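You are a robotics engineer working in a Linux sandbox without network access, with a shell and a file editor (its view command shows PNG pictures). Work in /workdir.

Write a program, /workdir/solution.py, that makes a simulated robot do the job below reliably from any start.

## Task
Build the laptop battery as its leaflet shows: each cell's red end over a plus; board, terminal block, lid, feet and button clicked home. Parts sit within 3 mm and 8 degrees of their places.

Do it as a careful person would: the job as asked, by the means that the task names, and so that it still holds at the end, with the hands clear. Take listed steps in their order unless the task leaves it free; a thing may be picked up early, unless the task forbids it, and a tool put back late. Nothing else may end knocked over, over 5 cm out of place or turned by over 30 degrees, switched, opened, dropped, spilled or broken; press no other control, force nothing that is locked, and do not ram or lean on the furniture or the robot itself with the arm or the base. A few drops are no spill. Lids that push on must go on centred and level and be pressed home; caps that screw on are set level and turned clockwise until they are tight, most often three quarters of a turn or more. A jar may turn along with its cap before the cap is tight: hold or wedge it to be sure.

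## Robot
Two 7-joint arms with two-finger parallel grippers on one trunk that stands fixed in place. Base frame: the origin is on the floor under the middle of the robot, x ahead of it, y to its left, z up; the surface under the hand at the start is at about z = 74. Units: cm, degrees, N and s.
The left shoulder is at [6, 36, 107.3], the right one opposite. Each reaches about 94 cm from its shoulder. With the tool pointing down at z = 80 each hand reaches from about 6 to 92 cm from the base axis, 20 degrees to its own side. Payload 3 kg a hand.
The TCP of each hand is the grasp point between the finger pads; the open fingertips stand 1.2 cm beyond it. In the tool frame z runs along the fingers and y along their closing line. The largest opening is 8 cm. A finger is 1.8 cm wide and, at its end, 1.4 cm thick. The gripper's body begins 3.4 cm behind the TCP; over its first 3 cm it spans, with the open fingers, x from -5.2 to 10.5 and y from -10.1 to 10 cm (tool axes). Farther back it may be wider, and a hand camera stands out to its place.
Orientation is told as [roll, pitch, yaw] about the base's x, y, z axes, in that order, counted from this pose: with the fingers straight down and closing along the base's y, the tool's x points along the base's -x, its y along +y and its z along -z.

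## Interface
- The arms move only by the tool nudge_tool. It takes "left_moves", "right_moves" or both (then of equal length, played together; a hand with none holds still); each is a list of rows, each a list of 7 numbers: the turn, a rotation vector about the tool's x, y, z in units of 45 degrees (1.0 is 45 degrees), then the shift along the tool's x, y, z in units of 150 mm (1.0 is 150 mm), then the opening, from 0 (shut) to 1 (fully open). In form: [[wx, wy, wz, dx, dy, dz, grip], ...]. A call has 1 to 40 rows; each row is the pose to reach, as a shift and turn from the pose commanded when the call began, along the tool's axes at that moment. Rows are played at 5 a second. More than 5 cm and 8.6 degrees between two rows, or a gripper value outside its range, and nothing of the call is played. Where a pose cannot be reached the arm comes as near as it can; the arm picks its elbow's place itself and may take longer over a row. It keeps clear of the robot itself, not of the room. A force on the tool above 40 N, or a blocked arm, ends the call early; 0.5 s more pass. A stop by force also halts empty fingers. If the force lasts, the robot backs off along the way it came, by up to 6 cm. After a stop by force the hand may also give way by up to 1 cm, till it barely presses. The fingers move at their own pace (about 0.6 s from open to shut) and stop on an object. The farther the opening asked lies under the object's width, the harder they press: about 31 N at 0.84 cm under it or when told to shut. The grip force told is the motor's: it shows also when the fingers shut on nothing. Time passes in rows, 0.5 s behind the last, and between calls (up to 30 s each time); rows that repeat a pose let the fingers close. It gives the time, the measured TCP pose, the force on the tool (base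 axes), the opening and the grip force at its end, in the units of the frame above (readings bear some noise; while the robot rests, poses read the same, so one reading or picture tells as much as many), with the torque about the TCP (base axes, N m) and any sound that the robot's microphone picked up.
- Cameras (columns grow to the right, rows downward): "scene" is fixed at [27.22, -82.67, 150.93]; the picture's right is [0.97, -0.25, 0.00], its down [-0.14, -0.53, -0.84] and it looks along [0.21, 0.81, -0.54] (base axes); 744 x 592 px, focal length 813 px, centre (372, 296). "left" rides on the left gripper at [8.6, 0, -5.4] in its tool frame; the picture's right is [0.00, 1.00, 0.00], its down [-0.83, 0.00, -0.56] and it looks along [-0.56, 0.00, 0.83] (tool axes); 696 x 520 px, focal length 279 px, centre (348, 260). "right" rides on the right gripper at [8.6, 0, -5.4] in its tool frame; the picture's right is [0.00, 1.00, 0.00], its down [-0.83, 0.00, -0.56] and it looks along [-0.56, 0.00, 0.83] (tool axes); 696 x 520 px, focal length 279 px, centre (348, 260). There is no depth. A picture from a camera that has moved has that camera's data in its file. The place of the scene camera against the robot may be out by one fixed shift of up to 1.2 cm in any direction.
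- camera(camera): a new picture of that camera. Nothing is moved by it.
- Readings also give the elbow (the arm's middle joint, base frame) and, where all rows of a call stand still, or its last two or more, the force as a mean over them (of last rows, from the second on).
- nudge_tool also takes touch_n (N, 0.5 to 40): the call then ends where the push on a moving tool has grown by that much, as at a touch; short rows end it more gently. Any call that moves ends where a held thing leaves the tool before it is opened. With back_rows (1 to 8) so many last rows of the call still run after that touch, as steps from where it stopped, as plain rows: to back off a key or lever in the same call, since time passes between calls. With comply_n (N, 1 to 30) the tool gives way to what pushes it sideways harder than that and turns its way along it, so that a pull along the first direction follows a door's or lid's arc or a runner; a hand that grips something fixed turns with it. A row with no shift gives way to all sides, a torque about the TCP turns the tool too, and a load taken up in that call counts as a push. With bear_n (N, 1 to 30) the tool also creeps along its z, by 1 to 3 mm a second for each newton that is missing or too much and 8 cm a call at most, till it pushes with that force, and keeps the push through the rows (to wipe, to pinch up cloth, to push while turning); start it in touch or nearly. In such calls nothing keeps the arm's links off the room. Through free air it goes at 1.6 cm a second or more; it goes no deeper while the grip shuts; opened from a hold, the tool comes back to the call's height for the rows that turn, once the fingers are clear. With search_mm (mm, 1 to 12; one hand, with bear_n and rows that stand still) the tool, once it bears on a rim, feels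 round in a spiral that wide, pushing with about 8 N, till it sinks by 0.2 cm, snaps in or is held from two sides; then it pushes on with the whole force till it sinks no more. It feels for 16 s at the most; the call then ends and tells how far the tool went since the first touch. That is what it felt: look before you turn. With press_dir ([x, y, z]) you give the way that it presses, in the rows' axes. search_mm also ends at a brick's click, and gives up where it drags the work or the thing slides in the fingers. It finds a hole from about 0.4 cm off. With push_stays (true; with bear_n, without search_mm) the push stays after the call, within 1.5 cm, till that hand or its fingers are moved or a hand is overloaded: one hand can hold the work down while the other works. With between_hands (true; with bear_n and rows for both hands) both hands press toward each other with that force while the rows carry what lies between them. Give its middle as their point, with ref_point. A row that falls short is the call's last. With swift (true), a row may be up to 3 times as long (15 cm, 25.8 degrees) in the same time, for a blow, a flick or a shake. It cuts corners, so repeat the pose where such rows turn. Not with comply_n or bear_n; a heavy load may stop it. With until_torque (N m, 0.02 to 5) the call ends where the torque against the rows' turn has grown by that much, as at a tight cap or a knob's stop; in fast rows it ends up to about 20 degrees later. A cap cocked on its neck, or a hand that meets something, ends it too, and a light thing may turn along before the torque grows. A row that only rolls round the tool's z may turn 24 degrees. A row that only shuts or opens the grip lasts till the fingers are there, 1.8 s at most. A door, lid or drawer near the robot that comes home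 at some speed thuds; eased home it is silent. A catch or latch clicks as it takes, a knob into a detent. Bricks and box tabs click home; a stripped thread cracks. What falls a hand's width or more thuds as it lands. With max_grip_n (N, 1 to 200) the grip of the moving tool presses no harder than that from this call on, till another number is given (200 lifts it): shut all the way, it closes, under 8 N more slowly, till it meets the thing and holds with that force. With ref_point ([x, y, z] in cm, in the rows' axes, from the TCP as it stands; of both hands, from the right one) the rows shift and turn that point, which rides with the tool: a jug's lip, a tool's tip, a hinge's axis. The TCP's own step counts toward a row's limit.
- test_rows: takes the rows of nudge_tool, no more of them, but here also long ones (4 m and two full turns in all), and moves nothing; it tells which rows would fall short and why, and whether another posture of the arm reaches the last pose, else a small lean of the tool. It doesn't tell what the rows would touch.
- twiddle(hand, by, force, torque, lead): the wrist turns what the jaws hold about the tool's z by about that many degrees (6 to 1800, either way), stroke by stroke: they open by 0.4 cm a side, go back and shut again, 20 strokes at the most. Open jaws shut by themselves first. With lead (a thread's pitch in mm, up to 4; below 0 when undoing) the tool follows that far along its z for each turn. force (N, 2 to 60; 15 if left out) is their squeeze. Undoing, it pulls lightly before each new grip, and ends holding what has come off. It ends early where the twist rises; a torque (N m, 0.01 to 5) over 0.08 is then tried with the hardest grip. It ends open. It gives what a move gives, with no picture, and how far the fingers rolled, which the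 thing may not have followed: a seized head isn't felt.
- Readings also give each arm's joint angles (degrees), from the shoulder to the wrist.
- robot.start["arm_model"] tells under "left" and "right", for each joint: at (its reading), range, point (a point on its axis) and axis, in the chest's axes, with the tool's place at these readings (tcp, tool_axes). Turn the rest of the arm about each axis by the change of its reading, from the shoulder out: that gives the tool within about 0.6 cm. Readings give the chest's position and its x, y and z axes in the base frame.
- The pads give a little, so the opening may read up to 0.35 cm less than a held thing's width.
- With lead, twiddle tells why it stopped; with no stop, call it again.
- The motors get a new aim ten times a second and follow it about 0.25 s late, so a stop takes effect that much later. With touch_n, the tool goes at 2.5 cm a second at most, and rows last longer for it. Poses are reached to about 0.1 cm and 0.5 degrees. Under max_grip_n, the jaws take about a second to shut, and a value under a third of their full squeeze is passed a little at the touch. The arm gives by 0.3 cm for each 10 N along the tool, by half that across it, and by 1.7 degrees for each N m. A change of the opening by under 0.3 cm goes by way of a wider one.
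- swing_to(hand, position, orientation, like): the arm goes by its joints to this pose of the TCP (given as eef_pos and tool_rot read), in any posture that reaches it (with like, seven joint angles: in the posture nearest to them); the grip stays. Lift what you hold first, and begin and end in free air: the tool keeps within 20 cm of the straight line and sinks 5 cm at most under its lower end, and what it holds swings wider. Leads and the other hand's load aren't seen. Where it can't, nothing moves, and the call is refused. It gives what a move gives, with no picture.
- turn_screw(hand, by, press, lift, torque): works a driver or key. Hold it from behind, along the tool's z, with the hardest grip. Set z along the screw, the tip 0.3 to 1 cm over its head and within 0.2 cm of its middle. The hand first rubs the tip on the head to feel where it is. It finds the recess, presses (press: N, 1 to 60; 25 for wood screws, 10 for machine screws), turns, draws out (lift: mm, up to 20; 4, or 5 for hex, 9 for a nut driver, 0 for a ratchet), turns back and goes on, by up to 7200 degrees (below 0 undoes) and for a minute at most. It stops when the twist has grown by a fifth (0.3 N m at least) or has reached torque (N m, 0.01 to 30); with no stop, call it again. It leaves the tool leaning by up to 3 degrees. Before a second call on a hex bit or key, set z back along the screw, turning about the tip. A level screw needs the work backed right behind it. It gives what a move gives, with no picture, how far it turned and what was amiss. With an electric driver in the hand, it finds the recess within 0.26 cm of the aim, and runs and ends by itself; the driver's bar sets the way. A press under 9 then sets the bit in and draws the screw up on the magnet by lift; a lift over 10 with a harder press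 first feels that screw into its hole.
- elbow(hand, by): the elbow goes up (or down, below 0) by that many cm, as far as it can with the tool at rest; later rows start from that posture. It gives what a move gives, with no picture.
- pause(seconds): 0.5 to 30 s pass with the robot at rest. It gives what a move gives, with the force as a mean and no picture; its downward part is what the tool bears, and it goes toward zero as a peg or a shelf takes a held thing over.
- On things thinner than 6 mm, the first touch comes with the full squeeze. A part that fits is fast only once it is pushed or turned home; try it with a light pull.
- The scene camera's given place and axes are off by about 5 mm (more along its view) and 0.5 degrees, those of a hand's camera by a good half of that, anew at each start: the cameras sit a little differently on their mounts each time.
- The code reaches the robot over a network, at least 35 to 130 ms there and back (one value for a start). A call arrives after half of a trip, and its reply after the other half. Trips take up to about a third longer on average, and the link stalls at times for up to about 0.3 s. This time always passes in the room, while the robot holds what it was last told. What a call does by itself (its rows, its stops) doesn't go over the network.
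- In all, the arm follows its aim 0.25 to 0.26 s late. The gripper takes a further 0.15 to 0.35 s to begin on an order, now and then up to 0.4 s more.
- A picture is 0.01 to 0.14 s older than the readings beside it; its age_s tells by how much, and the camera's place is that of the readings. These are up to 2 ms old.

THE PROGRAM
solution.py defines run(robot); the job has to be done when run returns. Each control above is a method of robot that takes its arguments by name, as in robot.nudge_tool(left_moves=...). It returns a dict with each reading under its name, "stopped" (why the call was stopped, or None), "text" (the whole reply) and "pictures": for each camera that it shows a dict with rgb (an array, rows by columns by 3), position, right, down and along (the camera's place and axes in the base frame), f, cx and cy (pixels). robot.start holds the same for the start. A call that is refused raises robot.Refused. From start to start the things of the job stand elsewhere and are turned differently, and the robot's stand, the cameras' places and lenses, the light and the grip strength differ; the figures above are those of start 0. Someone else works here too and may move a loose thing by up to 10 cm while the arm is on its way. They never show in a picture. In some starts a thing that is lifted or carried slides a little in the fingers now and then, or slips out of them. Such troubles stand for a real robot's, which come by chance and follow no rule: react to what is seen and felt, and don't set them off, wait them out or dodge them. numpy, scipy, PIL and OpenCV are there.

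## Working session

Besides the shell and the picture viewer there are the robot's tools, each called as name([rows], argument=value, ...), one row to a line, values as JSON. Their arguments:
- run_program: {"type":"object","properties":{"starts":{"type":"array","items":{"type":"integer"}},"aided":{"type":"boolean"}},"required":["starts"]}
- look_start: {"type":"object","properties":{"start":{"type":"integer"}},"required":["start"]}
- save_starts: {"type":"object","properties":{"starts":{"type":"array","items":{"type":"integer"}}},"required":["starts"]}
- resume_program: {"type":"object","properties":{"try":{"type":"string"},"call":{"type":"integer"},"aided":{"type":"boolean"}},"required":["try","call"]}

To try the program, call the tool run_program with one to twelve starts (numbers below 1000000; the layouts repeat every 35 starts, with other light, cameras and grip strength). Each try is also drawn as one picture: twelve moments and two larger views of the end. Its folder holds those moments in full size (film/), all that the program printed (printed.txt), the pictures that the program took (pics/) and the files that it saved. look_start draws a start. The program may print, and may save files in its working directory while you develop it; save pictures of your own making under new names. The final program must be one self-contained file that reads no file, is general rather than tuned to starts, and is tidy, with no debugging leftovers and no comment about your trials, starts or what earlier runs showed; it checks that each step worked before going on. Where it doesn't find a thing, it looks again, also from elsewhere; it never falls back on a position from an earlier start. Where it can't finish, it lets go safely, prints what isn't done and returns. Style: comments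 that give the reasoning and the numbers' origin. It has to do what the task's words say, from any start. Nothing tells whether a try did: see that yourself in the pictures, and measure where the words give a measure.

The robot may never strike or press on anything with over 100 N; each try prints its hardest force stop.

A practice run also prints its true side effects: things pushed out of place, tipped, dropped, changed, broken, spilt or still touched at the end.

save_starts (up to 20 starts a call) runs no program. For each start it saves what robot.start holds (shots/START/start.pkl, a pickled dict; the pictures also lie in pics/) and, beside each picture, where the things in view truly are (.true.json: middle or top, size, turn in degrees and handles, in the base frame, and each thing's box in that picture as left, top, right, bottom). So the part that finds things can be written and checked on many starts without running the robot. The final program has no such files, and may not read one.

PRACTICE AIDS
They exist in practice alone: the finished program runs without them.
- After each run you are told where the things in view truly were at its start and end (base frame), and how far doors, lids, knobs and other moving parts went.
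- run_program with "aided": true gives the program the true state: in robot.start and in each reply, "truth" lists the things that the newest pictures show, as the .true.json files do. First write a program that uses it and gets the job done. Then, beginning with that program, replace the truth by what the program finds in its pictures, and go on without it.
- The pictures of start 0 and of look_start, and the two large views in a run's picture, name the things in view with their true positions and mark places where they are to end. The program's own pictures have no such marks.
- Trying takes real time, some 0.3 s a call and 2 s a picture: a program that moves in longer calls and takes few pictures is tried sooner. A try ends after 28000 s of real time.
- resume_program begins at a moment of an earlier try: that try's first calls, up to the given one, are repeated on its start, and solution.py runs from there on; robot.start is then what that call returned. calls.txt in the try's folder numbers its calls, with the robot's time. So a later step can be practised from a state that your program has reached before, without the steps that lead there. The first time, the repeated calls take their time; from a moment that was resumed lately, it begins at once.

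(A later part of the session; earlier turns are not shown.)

```bash
cd /workdir && cat dev/src/85_hand.py
```

```text
# ---------------------------------------------------------------------------
# Looking around
# ---------------------------------------------------------------------------

# Where the idle right hand waits, and where the left one looks for the tray from: the first
# view covers the table before the left shoulder, the others what lies around that.
RIGHT_HAND_REST = ((42, -40, 108), (18, -70, 108))
FIRST_LOOKS = ((55, 22, 100), (66, 24, 104), (48, 34, 102), (52, 4, 104), (66, 4, 106))
# Camera along and above the tray, yaw and pitch: turning and tipping the hand separates
# the camera's mounting error from the tray's place.
CALIBRATION_VIEWS = ((-8, 15, -85, 0), (-3, 17, -85, 24), (0, 16, 0, 0), (3, 17, 75, 24), (8, 15, 75, 0))
SEARCH_ORDER = (LID, CELL, BLOCK, BUTTON, BOARD, FOOT, PLATE)  # the plainest to see first


class Scout:
    """Moves the left hand through free air and keeps the picture of the bench up to date."""

    def __init__(self, robot):
        self.robot = robot
        self.arm = Arm(robot, "left")
        self.camera = Camera(inv(self.arm.pose) @ camera_pose(robot.start["pictures"]["left"]))
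        self.bench = self.planner = None
        self.held = None           # the part in the hand, with its pose in the tool's frame

    def look(self):
        picture = self.robot.camera(camera="left")["pictures"]["left"]
        return View(picture, self.arm.pose, self.arm.width, self.camera)

    def go(self, goal, step=4.0, rest=0):
        stopped = self.arm.move(goal, step, rest)
        if stopped or norm(difference(goal, self.arm.pose)[:3]) > 1.5:
            raise Setback(f"the hand did not arrive ({stopped or 'out of reach'})")

    def rise(self, extra=0.0):
        """Straight up to the travelling height. After a push, the first move can fall short of it."""
        hover = self.planner.hover(self.arm.aim, load_of(self.arm.aim, self.held), extra)
        for _ in range(3):
            if self.arm.pose[2, 3] > hover[2, 3] - 0.3:
                return
            stopped = self.arm.move(hover, step=1.3, rest=1)
            if stopped:
                raise Setback(f"the hand did not rise ({stopped})")

    def follow(self, goal, landing):
        """Go there from the arm's present posture; return whether there was a way."""
        route = self.planner.route(self.arm.aim, [self.arm.joints], goal, landing, self.held)
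        for tool in route.way if route else ():
            self.go(tool, route.step, rest=2 if tool is goal else 0)
        return route is not None

    def travel(self, goal, landing=None):
        """Go there around the wall and the leaflet; return whether there was a way.

        Where the elbow would swing into the wall, the arm first changes its posture at the hub.
        """
        arm, landing = self.arm, goal if landing is None else landing
        self.rise()
        if self.follow(goal, landing):
            return True
        now, then = (arm.coordinates(tool)[6] for tool in (arm.aim, goal))
        for yaw in (now, (now + then) / 2):
            hub = tool_pose(self.planner.hub, yaw)
            postures = [arm.posture(hub, swivel) for swivel in SWIVELS]
            onward = self.planner.route(hub, postures, goal, landing, self.held)
            for _ in range(4 if onward and self.follow(hub, hub) else 0):
                arm.take_posture(onward.joints)
                if self.follow(goal, landing):
                    return True
        return False

    def look_from(self, eye, yaw, pitch):
        tool = tool_pose((0, 0, 0), yaw, pitch)
        self.go(shift(*eye - carry(tool, CAMERA_AT)) @ tool, rest=2)
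        return self.look()

    def look_at(self, place, offset, yaws=None):
        self.arm.opening = FULL_OPENING
        now = self.arm.coordinates(self.arm.aim)[6]
        yaws = yaws or [now + change for change in (0, 30, -30, 60, -60, 90, -90, 135, -135, 180)]
        for tool in itertools.islice(self.planner.viewpoints(place, offset, yaws), 12):
            if self.travel(tool):
                break
        return self.look()

    def views_around(self, place, height, spread, sides):
        return [self.look_at(place, carry(turn(z=yaw), (spread, 0, height))) for yaw in sides]

    def feel_tray(self, tray):
        """The tray's frame at the height that the fingertips feel; pictures miss it by up to 0.1 cm."""
        tool = tool_pose(carry(tray, (-2.2, 0, RIB_TOP + TIP)), yaw_of(tray) + 90)
        self.arm.opening = 0.0
        self.go(shift(z=1.5) @ tool, step=1.5, rest=2)
        touched = self.arm.move(shift(z=-0.5) @ tool, step=0.1, touch_n=TOUCH)
        miss = self.arm.pose[2, 3] - tool[2, 3]
        dbg('FELT', miss, self.arm.pose[2, 3] - TIP - 74, tray[2, 3] - 74)
        self.go(shift(z=6) @ tool)
        self.arm.opening = FULL_OPENING
        if not touched or abs(miss) > 0.3:
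            raise Setback("the tray is not where the pictures put it")
        return shift(z=miss) @ tray

    def find_tray(self):
        for position in FIRST_LOOKS:
            self.go(tool_pose(position, 0, 10), rest=2)
            views = [self.look()]
            tray = spot_tray(views[0])
            if tray is None:
                continue
            try:
                views += [self.look_from(carry(tray, (x, 0, z)), yaw_of(tray) + 90 + yaw, pitch)
                          for x, z, yaw, pitch in CALIBRATION_VIEWS]
                tray = self.feel_tray(calibrate(views[1:], tray))
                return calibrate(views[1:], tray, keep_height=True), views
            except Setback as trouble:
                print(f"Looking for the tray again: {trouble}.")
        raise Setback("the tray was not found")

    def explore(self):
        """Find the tray, then from above it the room around, and only then look for the parts."""
        idle = Arm(self.robot, "right")
        for position in RIGHT_HAND_REST:
            idle.move(tool_pose(position))
        tray, views = self.find_tray()
        self.camera.table_tone = table_tone(views, tray)
        for height in (29, 33, 24):
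            views += [self.look_from(carry(tray, (x, y, height)), yaw_of(tray) + 90 + yaw, pitch)
                      for x, y, yaw, pitch in ((-12, 0, 75, 0), (4, -15, 0, 18))]
            try:
                self.bench = Bench(views, tray)
                break
            except Setback as trouble:
                print(f"Looking at the room again: {trouble}.")
        else:
            raise Setback("the room around the tray could not be made out")
        self.planner = Planner(self.arm, self.bench)
        sweep = self.bench.sweep(views + self.survey())
        self.bench.find_fixtures(sweep)
        self.take_stock(sweep, fallen=False)

    def survey(self, height=24):
        """Views of the whole table, close enough together to see each part from nearly above."""
        bench, views = self.bench, []
        rows = (bench.near + 5, -4, 12)
        for column, x in enumerate(np.linspace(bench.right - 6, bench.left + 14, 4)):
            for y in rows[::-1] if column % 2 else rows:
                views.append(self.look_at(carry(bench.frame, (x, y, 0)), height * UP, [yaw_of(bench.frame) + 90]))
        return views

    def examine(self, part):
        """The part as it looks from close by on its four sides, in a list that is empty if it is not there."""
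        height = 16 + max(part.kind.half) / 2
        sides = yaw_of(part.pose @ QUARTER_TURNS[face_up(part.pose)]) + np.arange(0, 360, 90)
        seen = self.bench.closer(part, self.views_around(part.place, height, 8, sides))
        dbg('EXAMINED', part.kind.name, part.place, part.score, *((seen.place, seen.pose[:3, 2], seen.score) if seen else ()))
        return [seen] if seen else []

    def take_stock(self, sweep, fallen):
        """Enter the missing parts that these views show; doubtful ones only if there are no better."""
        bench = self.bench
        for kind in filter(bench.missing, SEARCH_ORDER):
            count, found = bench.missing(kind), []
            for part in bench.suspects(kind, sweep, fallen):
                if sum(bench.credit(one) > SURE for one in found) < count and bench.has_room(part, found):
                    seen = self.examine(part) if fallen or part.score < SURE else [part]
                    found += [one for one in seen if bench.has_room(one, found)]
            bench.loose += sorted(found, key=bench.credit, reverse=True)[:count]

    def sweeps(self, near):
        """Ever more thorough looks: around this place, then over the whole table from two heights."""
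        if near is not None:
            spot = np.append(near[:2], self.bench.frame[2, 3])
            yield self.bench.sweep(self.views_around(spot, 21, 6, (0, 120, 240)), spot, 15)
        for height in (24, 19):
            yield self.bench.sweep(self.survey(height))

    def search(self, near=None):
        """Look until every part is accounted for, in whatever posture it has come to rest."""
        for sweep in self.sweeps(near):
            self.bench.forget_moved(sweep.views)
            self.take_stock(sweep, fallen=True)
            if not any(map(self.bench.missing, SEARCH_ORDER)):
                return
```

```bash
cd /workdir && cat dev/src/90_job.py
```

```text
# ---------------------------------------------------------------------------
# Building
# ---------------------------------------------------------------------------

PRESS = 26.0           # N; more than the catches need
HARD_PRESS = 32.0      # N; with the arm's lag this comes close to the robot's own stop at 40 N
HOME = 0.25            # the task allows a part 0.3 cm
# Aims beside a seat, as far apart as the chamfer of the board's slot takes in.
PROBES = ((0, 0), (0, 0), (0.1, 0), (-0.1, 0), (0, 0.1), (0, -0.1), (0.2, 0), (-0.2, 0))
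STEPS_PER_SEAT = 20    # finding, drawing out and standing up a fallen part can take eight


class Builder(Scout):
    def __init__(self, robot):
        super().__init__(robot)
        self.held_width = 0.0
        self.origin = None         # where the part in the hand was picked up
        self.target = None         # the pose of the tool that the step is heading for
        self.mishap = None         # where something went wrong that has not been looked into yet
        self.pressed = set()       # seats pressed in vain since the last pick
        self.catches = 0           # the count of catches that held before this part
        self.searches = 0          # in a row, for a part that is needed now

    @property
    def clicked(self):
        return self.arm.catches > self.catches

    @property
    def holding(self):
        return self.held is not None and abs(self.arm.width - self.held_width) < min(0.3, 0.75 * self.held_width)

    def check_hold(self):
        if self.held and not self.holding:
            raise Setback(f"the {self.held.kind.name} is not in the fingers")

    def head_for(self, tool):
        self.target = tool
        if not self.travel(self.planner.hover(tool, load_of(tool, self.held)), tool):
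            raise Setback("there is no free way")
        self.check_hold()

    def approach(self, goal):
        if self.arm.move(goal, step=0.5, rest=1, touch_n=2 * TOUCH):
            self.check_hold()
            raise Setback("something is in the way")

    def lower(self, goal, beyond, force=TOUCH):
        """Go down to beyond the goal, or till the push is this hard; return the height left."""
        self.arm.move(shift(z=-beyond) @ goal, step=0.15 if force > TOUCH else 0.1, touch_n=force)
        self.check_hold()
        return self.arm.pose[2, 3] - goal[2, 3]

    def release(self, spare):
        self.arm.set_opening(self.arm.width + spare)
        self.held = self.target = None
        self.rise()

    def pick(self, part, grip):
        arm = self.arm
        tool = part.pose @ grip.tool
        along_pads = unit(UP - tool[:3, 1] * tool[2, 1])
        above = shift(*along_pads * (0.6 + part.kind.bite)) @ tool
        self.approach(above)
        arm.settle(above, 0.08)
        thin = part.kind.extent(part.pose) < 0.3  # then the fingertips feel for what it lies on
        if self.lower(tool, 0.2 if thin else 0.0, TOUCH / 2 if thin else TOUCH) > 0.3:
            raise Setback(f"the fingers met something beside the {part.kind.name}")
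        if arm.set_opening(0.0):  # fingertips that rub on the table can jam
            arm.move(shift(z=0.1) @ arm.aim, rest=5)
        self.bench.loose.remove(part)
        self.held, self.held_width = Part(part.kind, grip.pinched(inv(arm.pose) @ part.pose)), grip.width
        self.check_hold()
        self.held_width, self.origin = arm.width, part.pose
        self.pressed.clear()
        self.rise()
        self.catches = arm.catches

    def measure_held(self, view):
        """See how the part lies in the fingers now. Only a clearly better fit shows a big slide."""
        held = self.held
        pose = view.tool @ held.pose
        pivot = 5.0 if held.kind is BOARD else 1.5  # the pads have only the board's thin ends
        seen = fit(held.kind, pose, [view], held_slack(held, 0.08, pivot))
        slid = fit(held.kind, pose, [view], held_slack(held, 0.36, 10.0), reaches=(24, 12, 8, 5))
        dbg('HELD', held.kind.name, place_of(inv(view.tool) @ seen.pose), difference(inv(held.pose), inv(seen.pose) @ view.tool), seen.support, 'wide', difference(inv(held.pose), inv(slid.pose) @ view.tool), slid.support)
        if slid.support > seen.support + 0.16:
            seen = slid
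        if seen.support > LIKELY:
            held.pose = inv(view.tool) @ seen.pose

    def measure_lid(self, view):
        """Pressing the lid on can shift the battery by the jig's play of 0.1 cm each way."""
        pose = self.bench.built[LID_SEAT].pose
        seen = fit(LID, pose, [view], lying_slack(LID, pose, 0.06, 0.01, 0, 0.2), load_of(view.tool, self.held), (8, 5))
        dbg('HOST', difference(pose, seen.pose), seen.support)
        trusted = seen.support > LIKELY and norm(seen.place - place_of(pose)) < 0.18
        self.bench.hosts[LID] = seen.pose if trusted else pose

    def insert(self, seat, twin, aside):
        """Bring the held part down into its seat, aiming this far aside; return whether it went in."""
        arm, view = self.arm, self.look()
        self.measure_held(view)
        if seat.host is LID:
            self.measure_lid(view)
        tool = self.bench.seat_pose(seat) @ shift(*aside) @ twin @ inv(self.held.pose)
        drop = self.planner.drop_at(seat, tool)
        tool = shift(z=drop) @ tool
        if not self.planner.airy(tool, arm.width, margin=0.0):
            raise Setback(f"the {seat.kind.name} has turned too far in the fingers")
        above = shift(z=seat.entry + 0.25) @ tool
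        self.approach(above)
        arm.settle(above)
        left = self.lower(tool, 0.15)
        dbg('LOWERED', seat.kind.name, left, arm.catches)
        if left > HOME and not self.clicked:
            # On a rim, bear down and feel for the way in; feeling would tip the board over in the fingers.
            feeling = {} if seat.kind is BOARD else {"search_mm": 3}
            arm.play([arm.aim] * 8, bear_n=9, press_dir=arm.downward, **feeling)
            self.check_hold()
            left = arm.pose[2, 3] - tool[2, 3]
            dbg('SEARCHED', left, arm.catches)
        if left > HOME + 0.1 and not self.clicked:
            return False
        if seat.click and not self.clicked:
            self.lower(arm.aim, 1.8, PRESS)
            dbg('PRESSED', place_of(arm.pose) - place_of(tool), arm.catches)
            # Without a click it may have sunk into a gap beside its socket, the thin board most easily.
            astray = norm((place_of(arm.pose) - place_of(tool))[:2]) > 0.2 or (seat.kind is BOARD and not drop)
            return self.clicked or not astray
        return True

    def press(self, seat, force):
        """Push on the part's top with the shut fingertips; return how far too high it stands."""
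        pose = self.bench.seat_pose(seat)
        top = carry(pose, (0, 0, seat.kind.half[2] + TIP))
        tools = [tool_pose(top, yaw_of(pose) + yaw) for yaw in (0, 180, 90, -90)]
        tools[:2] = sorted(tools[:2], key=lambda tool: self.planner.effort(self.arm.aim, tool))
        tool = next((tool for tool in tools if self.planner.airy(tool, 0)), None)
        if tool is None:
            raise Setback(f"the hand has no room over the {seat.kind.name}")
        self.arm.opening = 0.0
        self.head_for(tool)
        left = self.lower(tool, 0.4 + force / 25, force)  # the arm gives 0.3 cm for each 10 N
        dbg('FINGERTIP', seat.kind.name, left, self.arm.catches)
        self.target = None
        self.rise()
        return left

    def press_home(self, seat, pose):
        """Press the part down; it is built in once it has clicked and stands at its right height."""
        left = self.press(seat, PRESS if seat.click and not self.clicked else TOUCH)
        if seat.click and not self.clicked:
            left = self.press(seat, HARD_PRESS)
        if abs(left) > HOME or (seat.click and not self.clicked):
            self.pressed.add(seat)
            raise Setback(f"the {seat.kind.name} is not home")
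        pose = shift(z=left) @ pose
        self.bench.built[seat], self.catches = Part(seat.kind, pose), self.arm.catches
        if seat.kind is LID:
            self.bench.hosts[LID] = pose

    def build_in(self, seat, goal):
        twin = inv(self.bench.seat_pose(seat)) @ goal
        # The lid can rest on the tray, where it is easier to grip well than where it came from.
        for aside in PROBES if seat.kind is BOARD else PROBES[:3]:
            if self.insert(seat, twin, aside) or seat.kind is LID:
                break
            self.rise()
        else:
            raise Setback(f"the {seat.kind.name} does not go in")
        self.release(0.45)
        part = Part(seat.kind, self.bench.seat_pose(seat) @ twin)
        if not self.bench.still_there(part, [self.look()], lean=1.0, up=0.1):
            raise Setback(f"the {seat.kind.name} is not seen in its place")
        self.press_home(seat, part.pose)

    def set_down(self, goal):
        self.lower(goal @ inv(self.held.pose), 0.3, TOUCH / 2)
        part = Part(self.held.kind, levelled(self.arm.pose @ self.held.pose))
        self.release(0.8)
        self.rise(2.0)
        self.bench.loose += self.examine(part)

    def draw_out(self, plan):
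        arm = self.arm
        if abs(self.lower(plan.part.pose @ plan.grip.tool, 0.5)) > 0.4:
            raise Setback(f"the fingertips did not come down on the {plan.part.kind.name}")
        self.bench.loose.remove(plan.part)
        arm.move(plan.goal @ inv(plan.part.pose) @ arm.aim, step=0.5, bear_n=TOUCH, press_dir=arm.downward)
        self.target = None
        self.rise(2.0)
        self.search(place_of(arm.pose))  # it may have come only part of the way

    def plan(self, seat):
        """The easiest move towards filling this seat; what lies on the jig has to go first."""
        bench, planner = self.bench, self.planner
        in_the_way = list(filter(bench.on_jig, bench.loose))
        mine = [part for part in bench.loose if part.kind is seat.kind]
        ways = (planner.to_seat, planner.to_table, planner.drawn_out)
        for parts, way in itertools.product((in_the_way, mine), ways):
            plans = [way(part, seat, bench.things(but=[part])) for part in parts
                     if part in mine or way != planner.to_seat]
            if any(plans):
                return min(filter(None, plans), key=lambda plan: plan.cost)
        if planner.shunned:
            planner.shunned.clear()
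            return self.plan(seat)
        bench.loose.remove(mine[0])  # a new look may show it otherwise
        self.mishap = mine[0].place
        raise Setback(f"there is no way to grip a {seat.kind.name}")

    def step(self, seat):
        """One move of a part: into this seat, or to where that becomes possible."""
        arm, bench = self.arm, self.bench
        mine = [part for part in bench.loose if part.kind is seat.kind]
        self.searches = 0 if mine else self.searches + 1
        if not mine:
            return self.search(place_of(arm.pose))
        for part in mine:
            found = bench.seat_under(part)
            if found and found[0] not in self.pressed:
                bench.loose.remove(part)
                self.catches = min(self.catches, sum(built.click for built in bench.built))
                return self.press_home(*found)
        plan = self.plan(seat)
        dbg('PLAN', plan.part.kind.name, bool(plan.seat), plan.cost, arm.coordinates(plan.part.pose @ plan.grip.tool), plan.grip.width)
        arm.opening = plan.grip.opening
        self.head_for(plan.part.pose @ plan.grip.tool)
        seen = bench.still_there(plan.part, [self.look()])
        if seen is None:
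            bench.loose.remove(plan.part)
            raise Setback(f"the {plan.part.kind.name} is no longer where it was")
        plan.part.pose = seen.pose
        if plan.grip.closing is None:
            return self.draw_out(plan)
        self.pick(plan.part, plan.grip)
        self.head_for(plan.goal @ inv(self.held.pose))
        return self.build_in(seat, plan.goal) if plan.seat else self.set_down(plan.goal)

    def inspect(self):
        """Look along the battery; return whether all that was built in and can be seen still is."""
        bench, count = self.bench, len(self.bench.built)
        clicking = [seat for seat in bench.built if seat.click]
        if self.arm.catches < len(clicking):  # one of them has popped out again
            for seat in filter(bench.uncovered, clicking):
                self.press(seat, PRESS)
        self.rise(2.0)
        bench.forget_moved([self.look_at(carry(bench.frame, (x, 0, 2)), 17 * UP) for x in (-9, 0, 9)])
        return len(bench.built) == count

    def let_go(self):
        """Put back what is in the hand; if that fails too, lower it till it touches and open there."""
        origin, self.origin = self.origin, None
        if self.holding and origin is not None:
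            self.head_for(origin @ inv(self.held.pose))
            self.set_down(origin)
        elif self.held and self.arm.width > 0.15:
            self.arm.move(shift(z=-8) @ self.arm.aim, step=0.4, touch_n=TOUCH)
            self.release(1.0)
        self.held = None
        self.rise(3.0)

    def recover(self):
        if self.target is not None and (self.holding or not self.held):
            self.planner.shunned.append(self.target)
        self.target = None
        self.let_go()
        self.search(self.mishap)
        self.mishap = None

    def build(self):
        """Fill the seats in the leaflet's order, with a last look before the lid goes on and at the end."""
        bench, steps = self.bench, []
        while True:
            seat = next((seat for seat in SEATS if seat not in bench.built), None)
            steps.append(seat)
            if steps.count(seat) > STEPS_PER_SEAT or self.searches > 2:
                return
            try:
                if self.mishap is not None:
                    self.recover()
                elif seat and (bench.covered or seat.kind is not LID):
                    self.step(seat)
                elif self.inspect():
                    bench.covered = True
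                    if seat is None:
                        return
            except (Setback, self.robot.Refused) as trouble:
                print(f"Looking again, as {trouble}.")
                if self.mishap is None:
                    self.mishap = place_of(self.arm.pose)

    def withdraw(self):
        self.origin = None
        self.let_go()
        self.arm.opening = FULL_OPENING
        if not self.travel(self.arm.first_pose):
            self.travel(tool_pose(self.planner.hub + 6 * UP))


def run(robot):
    builder = Builder(robot)
    try:
        builder.explore()
        dbg('STOCK', ' '.join('%s %.2f' % (p.kind.name[-5:], p.score) for p in builder.bench.loose))
        builder.build()
        builder.withdraw()
    except (Setback, robot.Refused) as trouble:
        print(f"Stopping, as {trouble}.")
    built = builder.bench.built if builder.bench else {}
    undone = [seat.kind.name for seat in SEATS if seat not in built]
    print(f"Not built in: {', '.join(undone)}." if undone else "The battery is built.")
```

```bash
cd /workdir && cat dev/src/10_geometry.py dev/src/20_kinds.py dev/src/30_arm.py
```

```text
import itertools
from dataclasses import dataclass, replace
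from functools import cache, cached_property

import cv2
import numpy as np
from numpy.linalg import inv, norm
from scipy.optimize import least_squares
from scipy.spatial.transform import Rotation


class Setback(Exception):
    """A step did not work; the caller looks again and tries anew."""


# ---------------------------------------------------------------------------
# Geometry. Poses are 4 x 4 matrices; lengths are in cm, angles in degrees.
# ---------------------------------------------------------------------------

UP = np.array([0.0, 0.0, 1.0])


def shift(x=0.0, y=0.0, z=0.0):
    pose = np.eye(4)
    pose[:3, 3] = x, y, z
    return pose


def turn(x=0.0, y=0.0, z=0.0):
    """The pose that turns by this rotation vector."""
    pose = np.eye(4)
    pose[:3, :3] = cv2.Rodrigues(np.radians([x, y, z]))[0]
    return pose


def nudged(pose, change):
    """The pose shifted by change[:3] and turned by change[3:], in its own axes."""
    return pose @ shift(*change[:3]) @ turn(*change[3:])


def difference(pose, other):
    """The change for which nudged(pose, change) gives other."""
    step = inv(pose) @ other
    return np.r_[step[:3, 3], Rotation.from_matrix(step[:3, :3]).as_rotvec(degrees=True)]


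def place_of(pose):
    return pose[:3, 3]


def yaw_of(pose):
    return np.degrees(np.arctan2(pose[1, 0], pose[0, 0]))


def carry(pose, points):
    """Points given in the pose's frame, told in the outer frame."""
    return np.asarray(points, float) @ pose[:3, :3].T + pose[:3, 3]


def unit(vectors):
    return vectors / np.maximum(norm(vectors, axis=-1, keepdims=True), 1e-9)


def angle_between(a, b):
    return np.degrees(np.arctan2(norm(np.cross(a, b)), np.dot(a, b)))


def swing(a, b):
    """The shortest rotation vector that takes direction a to direction b."""
    return unit(np.cross(a, b)) * angle_between(a, b)


QUARTER_TURNS = (turn(), turn(x=90), turn(x=-90), turn(y=90), turn(y=-90), turn(y=180))


def face_up(pose):
    """Which of the quarter turns brings the frame's z nearest to upright."""
    return int(np.argmax([(pose @ quarter)[2, 2] for quarter in QUARTER_TURNS]))


def levelled(pose):
    """The nearest pose that has an axis exactly upright."""
    place, top = place_of(pose), (pose @ QUARTER_TURNS[face_up(pose)])[:3, 2]
    return shift(*place) @ turn(*swing(top, UP)) @ shift(*-place) @ pose


def wrap(degrees):
    return (degrees + 180.0) % 360.0 - 180.0


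def box(pose, x, y, z):
    """The box with these (low, high) spans in the pose's frame, as (middle pose, half sizes)."""
    spans = np.array([x, y, z], float)
    return pose @ shift(*spans.mean(1)), abs(spans[:, 1] - spans[:, 0]) / 2


def corners(solid):
    middle, half = solid
    return carry(middle, np.array(list(itertools.product((-1, 1), repeat=3))) * half)


def gaps(these, those):
    """Gap between each of these boxes and each of those (below 0: overlap), by separating axes."""
    a, half_a = (np.array(column) for column in zip(*these))
    b, half_b = (np.array(column) for column in zip(*those))
    relative = inv(a)[:, None] @ b[None]
    axes_b = relative[..., :3, :3].swapaxes(-1, -2)
    axes_a = np.broadcast_to(np.eye(3), axes_b.shape)
    mixed = np.cross(axes_a[..., :, None, :], axes_b[..., None, :, :]).reshape(len(a), len(b), 9, 3)
    axes = unit(np.concatenate([axes_a, axes_b, mixed + 1e-7], axis=2))
    apart = abs(axes @ relative[..., :3, 3:])
    reach_a = abs(axes) @ half_a[:, None, :, None]
    reach_b = abs(axes @ relative[..., :3, :3]) @ half_b[None, :, :, None]
    return (apart - reach_a - reach_b).max(axis=(2, 3))


# ---------------------------------------------------------------------------
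# What the things look like. Sizes and marks were measured in close pictures;
# each frame sits at the thing's middle, with z up as it is built in.
# ---------------------------------------------------------------------------

# Tints: log(red / green) and log(blue / green), counted from those of the table top.
GREEN, RED, ORANGE = (-0.62, -0.12), (0.95, 0.0), (0.55, -0.55)
BLUE, PALE_BLUE, GREY, WHITE = (-0.3, 0.4), (-0.18, 0.25), (-0.07, 0.13), (-0.04, 0.06)

UPRIGHT = np.eye(4)
HALF_TURNS = (UPRIGHT, turn(z=180))
ALL_HALF_TURNS = HALF_TURNS + (turn(x=180), turn(y=180))
FLIPS = (UPRIGHT, turn(x=180))
TOPPLED = (turn(y=90), turn(y=-90))


def rectangle(x, y):
    return np.array([(x[0], y[0]), (x[1], y[0]), (x[1], y[1]), (x[0], y[1])], float)


def circle(radius):
    angles = np.linspace(0, 2 * np.pi, 32, endpoint=False)
    return radius * np.c_[np.cos(angles), np.sin(angles)]


def sides_of(outline, height):
    """Start, end and outward normal of each side of a counter-clockwise outline."""
    points = np.c_[outline, np.full(len(outline), height)]
    return [(a, b, unit(np.cross(b - a, UP))) for a, b in zip(points, np.roll(points, -1, 0))]


# An edge is (start, end, normal of one face, normal of the other, whether it shows as a line
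# also where it is not part of the silhouette).
def prism(outline, height):
    sides = sides_of(outline, -height / 2)
    edges = [(a, b, out, -UP, True) for a, b, out in sides]
    edges += [(a, b, out, UP, True) for a, b, out in sides_of(outline, height / 2)]
    return edges + [(a, a + height * UP, out, sides[i - 1][2], len(outline) == 4)
                    for i, (a, _, out) in enumerate(sides)]


def cuboid(x, y, z):
    return prism(rectangle((-x / 2, x / 2), (-y / 2, y / 2)), z)


def drawn(outline, height):
    """A mark on the upper face."""
    return [(a, b, UP, UP, True) for a, b, _ in sides_of(outline, height)]


def band(outline, height):
    """A line around the sides."""
    return [(a, b, out, out, True) for a, b, out in sides_of(outline, height)]


def turned(edges, *turns):
    return [(*carry(pose, edge[:4]), edge[4]) for pose in turns for edge in edges]


@dataclass(eq=False)
class Kind:
    name: str
    size: tuple
    tints: tuple
    edges: list                   # where pictures show them, which rounded corners and blur shift a little
    postures: tuple = (UPRIGHT,)  # how it can rest, the usual way first
    twins: tuple = HALF_TURNS     # turns after which it fits its place just as well
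    axis: int = None              # the axis of a round thing
    pinch: tuple = (1,)           # along which of its axes the fingers have room at its place
    bite: float = 0.0             # how far below its top the fingertips can reach there
    marked_face: int = 0          # 1 or -1 where only a mark on its top or bottom tells the two apart
    mark: float = 0.0             # the roughness halfway between a plain face and that one
    tinted_at: tuple = (-0.6, -0.2, 0.2, 0.6)  # shares of its half sizes where its tints are looked for

    @cached_property
    def half(self):
        return np.array(self.size) / 2

    @cached_property
    def dots(self):
        """Points along the edges: place, direction, the two faces' normals, whether always shown."""
        spacing = 0.14 + max(self.size) / 120
        dots = []
        for a, b, one, other, line in self.edges:
            count = max(1, round(norm(b - a) / spacing))
            dots += [(a + (b - a) * (i + 0.5) / count, unit(b - a), (one, other), line)
                     for i in range(count)]
        return [np.array(column) for column in zip(*dots)]

    @cached_property
    def core(self):
        """Points well inside it, which any view sees in its tints."""
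        return np.array(list(itertools.product(self.tinted_at, repeat=3))) * self.half

    def likeness(self, tones):
        """1 for its own tints, falling to 0; strong tints vary more with the light."""
        return np.max([np.exp(-0.5 * ((tones[..., 1:] - tint) ** 2).sum(-1)
                              / (0.05 + 0.3 * norm(tint)) ** 2) for tint in self.tints], axis=0)

    def extent(self, pose, direction=UP):
        """How far it reaches from its middle along this direction."""
        share = abs(direction @ pose[:3, :3]) * self.half
        if self.axis is None:
            return share.sum()
        return share[self.axis] + norm(np.delete(share, self.axis))


NICKEL = [(0.6, -2.25), (0.6, -1.15), (0.3, -1.15), (0.3, 1.15), (0.6, 1.15), (0.6, 2.25)]
NICKEL = np.r_[NICKEL, np.negative(NICKEL)]
LID_TOP = 0.63
LABEL = rectangle((-3.22, 6.02), (-2.12, 2.12))
TRAY_RIM = 1.93        # the tray's frame lies on the table, under the middle pair of pluses
RIB_TOP = 1.79         # of the rib between the two rows of cells
CHIPS = [rectangle((-0.68, 0.17), (y - 0.5, y + 0.5)) for y in (-1.0, 1.0)]
GOLD_FINGERS = [rectangle((0.4, 0.88), (y - 0.11, y + 0.11)) for y in np.linspace(-1.8, 1.8, 10)]
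BOARD_PRINT = turned([edge for mark in CHIPS + GOLD_FINGERS for edge in drawn(mark, 0.08)],
                     *(twin @ turn(y=90) for twin in HALF_TURNS))
# Spans and top of the tray's floor, ribs, two sockets and walls, and of the jig's corners.
TRAY_BUILD = [((-13.6, 13.6), (-2.9, 2.9), 1.1), ((-13.6, 9.0), (-0.72, 0.72), RIB_TOP),
              ((10.0, 10.7), (-2.5, 2.5), 1.7), ((11.66, 13.2), (-2.03, 2.03), 1.7),
              *(((-13.6, 13.6), (2.66 * side, 2.9 * side), TRAY_RIM) for side in (-1, 1)),
              *(((13.3 * end, 14.4 * end), (-3.6, 3.6), TRAY_RIM) for end in (-1, 1)),
              *(((11.6 * end, 14.4 * end), (2.9 * side, 3.6 * side), 1.8)
                for end in (-1, 1) for side in (-1, 1))]
PLUSES = np.array([(x, y, 1.12) for x in (-7.2, 0.0, 7.2) for y in (-1.7, 1.7)])
PLUS = np.concatenate([carry(turn(z=yaw), [(0.6, -0.17, 0), (0.6, 0.17, 0), (0.17, 0.17, 0)])
                       for yaw in (0, 90, 180, 270)])

PLATE = Kind("contact plate", (0.48, 5.2, 1.86), (WHITE,),
             cuboid(0.49, 5.17, 1.81) + turned(drawn(NICKEL, 0.24), *TOPPLED),
             (UPRIGHT, turn(y=90)), ALL_HALF_TURNS, pinch=(0, 1), bite=0.85)
CELL = Kind("cell", (6.5, 1.8, 1.8), (GREEN, RED),
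            turned(prism(circle(0.905), 6.44) + band(circle(0.905), 2.17), turn(y=90)),
            twins=(UPRIGHT,), axis=0, bite=1.72)
BOARD = Kind("board", (0.2, 4.4, 1.8), (GREEN,), cuboid(0.16, 4.38, 1.76) + BOARD_PRINT,
             (UPRIGHT, turn(y=90)), bite=0.75, tinted_at=(-0.8, 0.0, 0.8))
BLOCK = Kind("terminal block", (1.0, 3.6, 2.35), (BLUE,), cuboid(1.0, 3.6, 2.23),
             (UPRIGHT, turn(y=90), turn(x=90)), bite=1.1, marked_face=1, mark=0.1)
LID = Kind("lid", (27.2, 5.8, 1.26), (GREY,),
           cuboid(27.16, 5.78, 1.22) + drawn(LABEL, LID_TOP)
           + drawn(rectangle((-7.51, -4.89), (-0.82, 0.82)), 0.91)   # the button's socket
           + drawn(rectangle((-7.24, -5.16), (-0.54, 0.54)), 0.89)
           + drawn(rectangle((11.84, 12.97), (-1.88, 1.88)), 0.6),   # the window
           twins=(UPRIGHT,), bite=1.0)
SOCKET_AT, SOCKET_LENGTH = (-6.2, 0.0, LID_TOP), 2.62
FOOT = Kind("foot", (1.6, 1.6, 0.95), (GREY,), prism(circle(0.79), 0.92),
            (UPRIGHT, turn(y=90)), tuple(turn(z=yaw) for yaw in range(0, 360, 45)),
            axis=2, pinch=(0, 1), bite=0.65, marked_face=-1, mark=0.03)
BUTTON = Kind("button", (2.0, 1.0, 1.26), (ORANGE,), cuboid(2.0, 1.0, 1.18),
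              (UPRIGHT, turn(x=90), turn(y=90)), pinch=(1, 0), bite=0.7, marked_face=1, mark=0.015)
TRAY = Kind("tray", (27.2, 5.8, 2 * TRAY_RIM), (GREY,),
            drawn(rectangle((-13.56, 13.64), (-2.9, 2.9)), TRAY_RIM - 0.03)
            + drawn(rectangle((-13.29, 13.37), (-2.66, 2.66)), TRAY_RIM)
            + drawn(rectangle((11.66, 13.2), (-2.03, 2.03)), 1.68)   # the block's socket
            + [edge for plus in PLUSES for edge in drawn((PLUS + plus)[:, :2], plus[2])])
STAND = Kind("board stand", (20.0, 7.0, 0.5), (PALE_BLUE,), cuboid(19.9, 6.9, 0.5))
REST = Kind("cell rest", (8.4, 24.0, 0.4), (WHITE,), cuboid(8.4, 24.0, 0.4))
LEAFLET = Kind("leaflet", (42.0, 29.7, 0.3), (WHITE,), cuboid(42.0, 29.7, 0.3), (turn(x=60),))


@dataclass(eq=False)
class Seat:
    """Where a part belongs, in the frame of what it is built into."""
    kind: Kind
    host: Kind
    place: tuple
    entry: float           # how high above its place it first meets its neighbours
    fall: float = 0.03     # from how high above it the part finds the rest of the way alone
    click: bool = False


LID_SEAT = Seat(LID, TRAY, (0.04, 0, 2.63), 1.5, click=True)
# The leaflet's steps. A cell's frame has x towards its red end, and so towards its plus.
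SEATS = [*(Seat(PLATE, TRAY, (x, 0, 2.03), 0.85) for x in (-12.97, -5.78, 1.4, 8.58)),
         *(Seat(CELL, TRAY, (x, y, 2.0), 1.9, 0.95) for x in (-9.4, -2.2, 5.0) for y in (1.67, -1.67)),
         Seat(BOARD, TRAY, (10.36, 0, 2.0), 0.75, 0.45, click=True),
         Seat(BLOCK, TRAY, (12.44, 0, 2.28), 0.75, click=True),
         LID_SEAT,
         *(Seat(FOOT, LID, (x, 0, LID_TOP + 0.48), 0.6, click=True) for x in (-10.8, 8.4)),
         Seat(BUTTON, LID, (-6.2, 0, LID_TOP + 0.63), 0.35, click=True)]


# ---------------------------------------------------------------------------
# The arm. The kit lies before the left shoulder, so the left hand does the
# whole job and only one camera has to be calibrated.
# ---------------------------------------------------------------------------

FINGERS_DOWN = np.diag([-1.0, 1.0, -1.0, 1.0])  # the tool's axes at roll = pitch = yaw = 0
FULL_OPENING = 8.0
TIP = 1.24             # the fingertips touch the table with the TCP this high above it
FINGER_HALF = 0.9      # half a finger's width
PAD = np.array(list(itertools.product(np.linspace(-0.9, 0.9, 13), [0], np.linspace(-1, TIP, 15))))
CAMERA_AT = np.array([8.6, 0.0, -5.4])  # in the tool's frame, as the task gives it
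WRIST_BACK = 20.7      # the wrist centre lies this far behind the TCP (from arm_model) ...
WRIST_ASIDE = 8.8      # ... and this far from the tool's axis
UPPER_ARM, FOREARM = 32.7, 39.3
TOUCH = 4.0            # N; well above the force reading's noise of about 0.5 N
ROW_TURN = 7.5         # a row may turn by 8.6 degrees
ROWS_PER_CALL = 22     # keeps a call's whole turn under 180 degrees


def tool_pose(position, yaw=0.0, pitch=0.0):
    """Fingers down, turned by yaw, then tipped about the closing line (above 0: camera up)."""
    return shift(*position) @ turn(z=yaw) @ turn(y=pitch) @ FINGERS_DOWN


def tool_at(coordinates):
    """The pose that has this place, lean and yaw (see Arm.coordinates)."""
    return shift(*coordinates[:3]) @ turn(z=coordinates[6]) @ turn(*coordinates[3:6]) @ FINGERS_DOWN


def finger_boxes(tool, opening):
    """Both fingertips, then the wider finger roots."""
    half = opening / 2
    tips = [box(tool, (-FINGER_HALF, FINGER_HALF), (s * half, s * (half + 1.45)), (-1.3, TIP))
            for s in (-1, 1)]
    roots = [box(tool, (-1.05, 1.05), (s * (half + 0.6), s * (half + 2.7)), (-3.4, -1.1))
             for s in (-1, 1)]
    return tips + roots


def body_boxes(tool):
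    """Gripper body, its side box, the camera and the last link, as the other hand saw them."""
    return [box(tool, (-2.3, 2.3), (-10.4, 10.4), (-13.0, -3.4)),
            box(tool, (-5.3, 0.0), (-1.8, 1.8), (-8.6, -4.6)),
            box(tool, (0.0, 11.2), (-1.5, 1.5), (-10.0, -5.1)),
            box(tool, (-4.6, 4.6), (-4.6, 4.6), (-30.0, -11.0))]


class Arm:
    """One arm, moved to poses given in the base frame."""

    def __init__(self, robot, side):
        self.robot, self.side = robot, side
        self.reply = robot.start
        self.aim = self.pose
        self.opening = min(self.width, FULL_OPENING)
        self.catches = 0           # how many were heard to snap in, less those that popped out again
        model = robot.start["arm_model"][side]
        self.hinges = np.add(robot.start["chest position"], model["point"])
        self.axes, self.ranges = unit(np.array(model["axis"], float)), np.array(model["range"])
        self.first_joints, self.first_pose = self.joints, self.pose
        self.shoulder = self.hinges[0]

    def reading(self, name):
        return np.array(self.reply[f"{self.side}_{name}"], float)

    @property
    def pose(self):
        roll, pitch, yaw = self.reading("tool_rot")
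        return (shift(*self.reading("eef_pos")) @ turn(z=yaw) @ turn(y=pitch) @ turn(x=roll)
                @ FINGERS_DOWN)

    @property
    def joints(self):
        return self.reading("joint angles")

    @property
    def width(self):
        return float(self.reading("width"))

    @property
    def downward(self):
        """Straight down, in the axes that rows are given in."""
        return (-self.aim[2, :3]).tolist()

    def bearing(self, position):
        x, y = (position - self.shoulder)[:2]
        return np.degrees(np.arctan2(y, x))

    def coordinates(self, tool):
        """Place, lean and yaw. The lean turns along with the yaw, so that a load stays level,
        and the yaw is counted so that no turn crosses the last joint's stop."""
        lean = swing(-UP, tool[:3, 2])
        yaw = yaw_of(turn(*-lean) @ tool @ FINGERS_DOWN)
        middle = self.bearing(place_of(tool)) - 45  # that joint runs from -209 to 119
        return np.r_[place_of(tool), carry(turn(z=-yaw), lean), middle + wrap(yaw - middle)]

    def wrist(self, tool):
        """Frame at the wrist centre: z along the tool, x towards the shoulder."""
        along = tool[:3, 2]
        behind = place_of(tool) - WRIST_BACK * along
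        level = unit((self.shoulder - behind) * [1, 1, 0])
        inward = unit(level - along * (level @ along))
        frame = shift(*(behind + WRIST_ASIDE * inward))
        frame[:3, :3] = np.c_[inward, np.cross(along, inward), along]
        return frame

    def bend(self, wrist):
        """The angle from the forearm to the tool, with the elbow up; below 0 if out of reach."""
        home = self.shoulder - place_of(wrist)
        span = norm(home)
        if not 24.0 < span < UPPER_ARM + FOREARM - 1.3:
            return -1.0
        rise = np.arcsin(home[2] / span) + np.arccos(
            (span ** 2 + FOREARM ** 2 - UPPER_ARM ** 2) / (2 * span * FOREARM))
        to_elbow = unit(home * [1, 1, 0]) * np.cos(rise) + UP * np.sin(rise)
        return np.degrees(np.arctan2(to_elbow @ wrist[:3, 0], -to_elbow @ wrist[:3, 2]))

    def twist(self, tool):
        """How far the last joint is from the middle of its range."""
        return self.coordinates(tool)[6] - self.bearing(place_of(tool)) + 45

    def reaches(self, tool):
        """A quick check that elbow, wrist and last joint stay some degrees inside their ranges."""
        return self.bend(self.wrist(tool)) > 0 and abs(self.twist(tool)) < 148

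    def strained(self, tool):
        return self.bend(self.wrist(tool)) < 30 or abs(self.twist(tool)) > 100

    def wrist_box(self, tool):
        """A nearly straight wrist may swing out to either side of the tool."""
        wrist = self.wrist(tool)
        half = 6 + WRIST_ASIDE * (1 - ramp(self.bend(wrist), 15, 40))
        return box(wrist, (-9, 6), (-half, half), (-9, 6))

    def chain(self, joints):
        """The tool's pose and each joint's place and axis, at these joint angles."""
        pose, hinges, axes = np.eye(4), [], []
        for hinge, axis, change in zip(self.hinges, self.axes, joints - self.first_joints):
            hinges.append(carry(pose, hinge))
            axes.append(pose[:3, :3] @ axis)
            pose = pose @ shift(*hinge) @ turn(*axis * change) @ shift(*-hinge)
        return pose @ self.first_pose, np.array(hinges), np.array(axes)

    def towards(self, joints, tool, free=1.0):
        """The joints after a short move to this pose: the robot turns them as little as it can."""
        pose, hinges, axes = self.chain(joints)
        miss = difference(pose, tool).reshape(2, 3) @ pose[:3, :3].T
        slope = np.c_[np.radians(np.cross(axes, place_of(pose) - hinges)), axes].T * free
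        return joints + slope.T @ np.linalg.solve(slope @ slope.T + 1e-4 * np.eye(6), miss.ravel())

    def posture(self, tool, swivel):
        """Joint angles for a pose with the fingers down; a swivel below 0 swings the elbow inward."""
        joints = np.array([-self.bearing(place_of(tool)), 20, 0, 130, 0, 30, self.twist(tool) - 45])
        for share in np.clip(np.linspace(-0.5, 1.3, 19), 0, 1):
            joints[2] = share * swivel
            joints = self.towards(joints, tool, free=np.arange(7) != 2)
        return joints

    def take_posture(self, joints):
        """Swing towards these joint angles, 1 cm higher. The robot takes the nearest of a few
        postures, and at another place it has other ones to choose from."""
        self.reply = self.robot.swing_to(hand=self.side, position=(self.reading("eef_pos") + UP).tolist(),
                                         orientation=self.reading("tool_rot").tolist(), like=joints.tolist())
        self.aim = self.pose

    def line(self, start, goal, step):
        """Evenly spaced poses from start (left out) to goal."""
        a, b = self.coordinates(start), self.coordinates(goal)
        count = int(max(norm(b[:3] - a[:3]) / step, norm(b[3:] - a[3:]) / ROW_TURN)) + 1
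        return [tool_at(c) for c in np.linspace(a, b, count + 1)[1:]]

    def path(self, way):
        """Poses close enough together to check a way by."""
        return (tool for a, b in zip(way, way[1:]) for tool in self.line(a, b, 2.5))

    def rows(self, poses):
        changes = [difference(self.aim, pose) for pose in poses]
        rows = [np.r_[c[3:] / 45, c[:3] / 15, self.opening / FULL_OPENING] for c in changes]
        return {f"{self.side}_moves": np.array(rows).tolist()}

    def play(self, poses, trust=0.4, **options):
        """Play one call and return why it stopped early, if it did.

        Rows count from the commanded pose, which is not reported. Our estimate of it is
        drawn towards each reading by `trust`, which also works off what friction leaves.
        """
        self.reply = self.robot.nudge_tool(**self.rows(poses), **options)
        heard = str(self.reply.get("heard"))
        self.catches += heard.count("snap") - heard.count("pop")
        miss = difference(poses[-1], self.pose)
        on_course = norm(miss[:3]) < 0.2 and norm(miss[3:]) < 0.8 and not self.reply["stopped"]
        self.aim = nudged(poses[-1], miss * (trust if on_course else 1.0))
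        return self.reply["stopped"]

    def move(self, goal, step=4.0, rest=0, **options):
        """Go straight to goal and rest there for some rows; return why it stopped, if it did."""
        poses = self.line(self.aim, goal, step)
        while len(poses) > ROWS_PER_CALL:
            stopped = self.play(poses[:ROWS_PER_CALL - 4], **options)
            if stopped or norm(difference(poses[ROWS_PER_CALL - 5], self.pose)[:3]) > 2.0:
                return stopped or "fell short"
            poses = self.line(self.aim, goal, step)
        return self.play(poses + [goal] * rest, **options)

    def settle(self, goal, within=0.04):
        """Repeat a pose until the reading agrees with it; one move leaves about 0.1 cm."""
        for _ in range(5):
            miss = difference(goal, self.pose)
            if norm(miss[:2]) < within and abs(miss[2]) < 2 * within and norm(miss[3:]) < 8 * within:
                return
            if self.move(goal, rest=1, trust=0.6):
                raise Setback("the hand met something")

    def set_opening(self, opening, **options):
        self.opening = float(np.clip(opening, 0.0, FULL_OPENING))
        return self.play([self.aim] * 3, trust=0.0, **options)
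```

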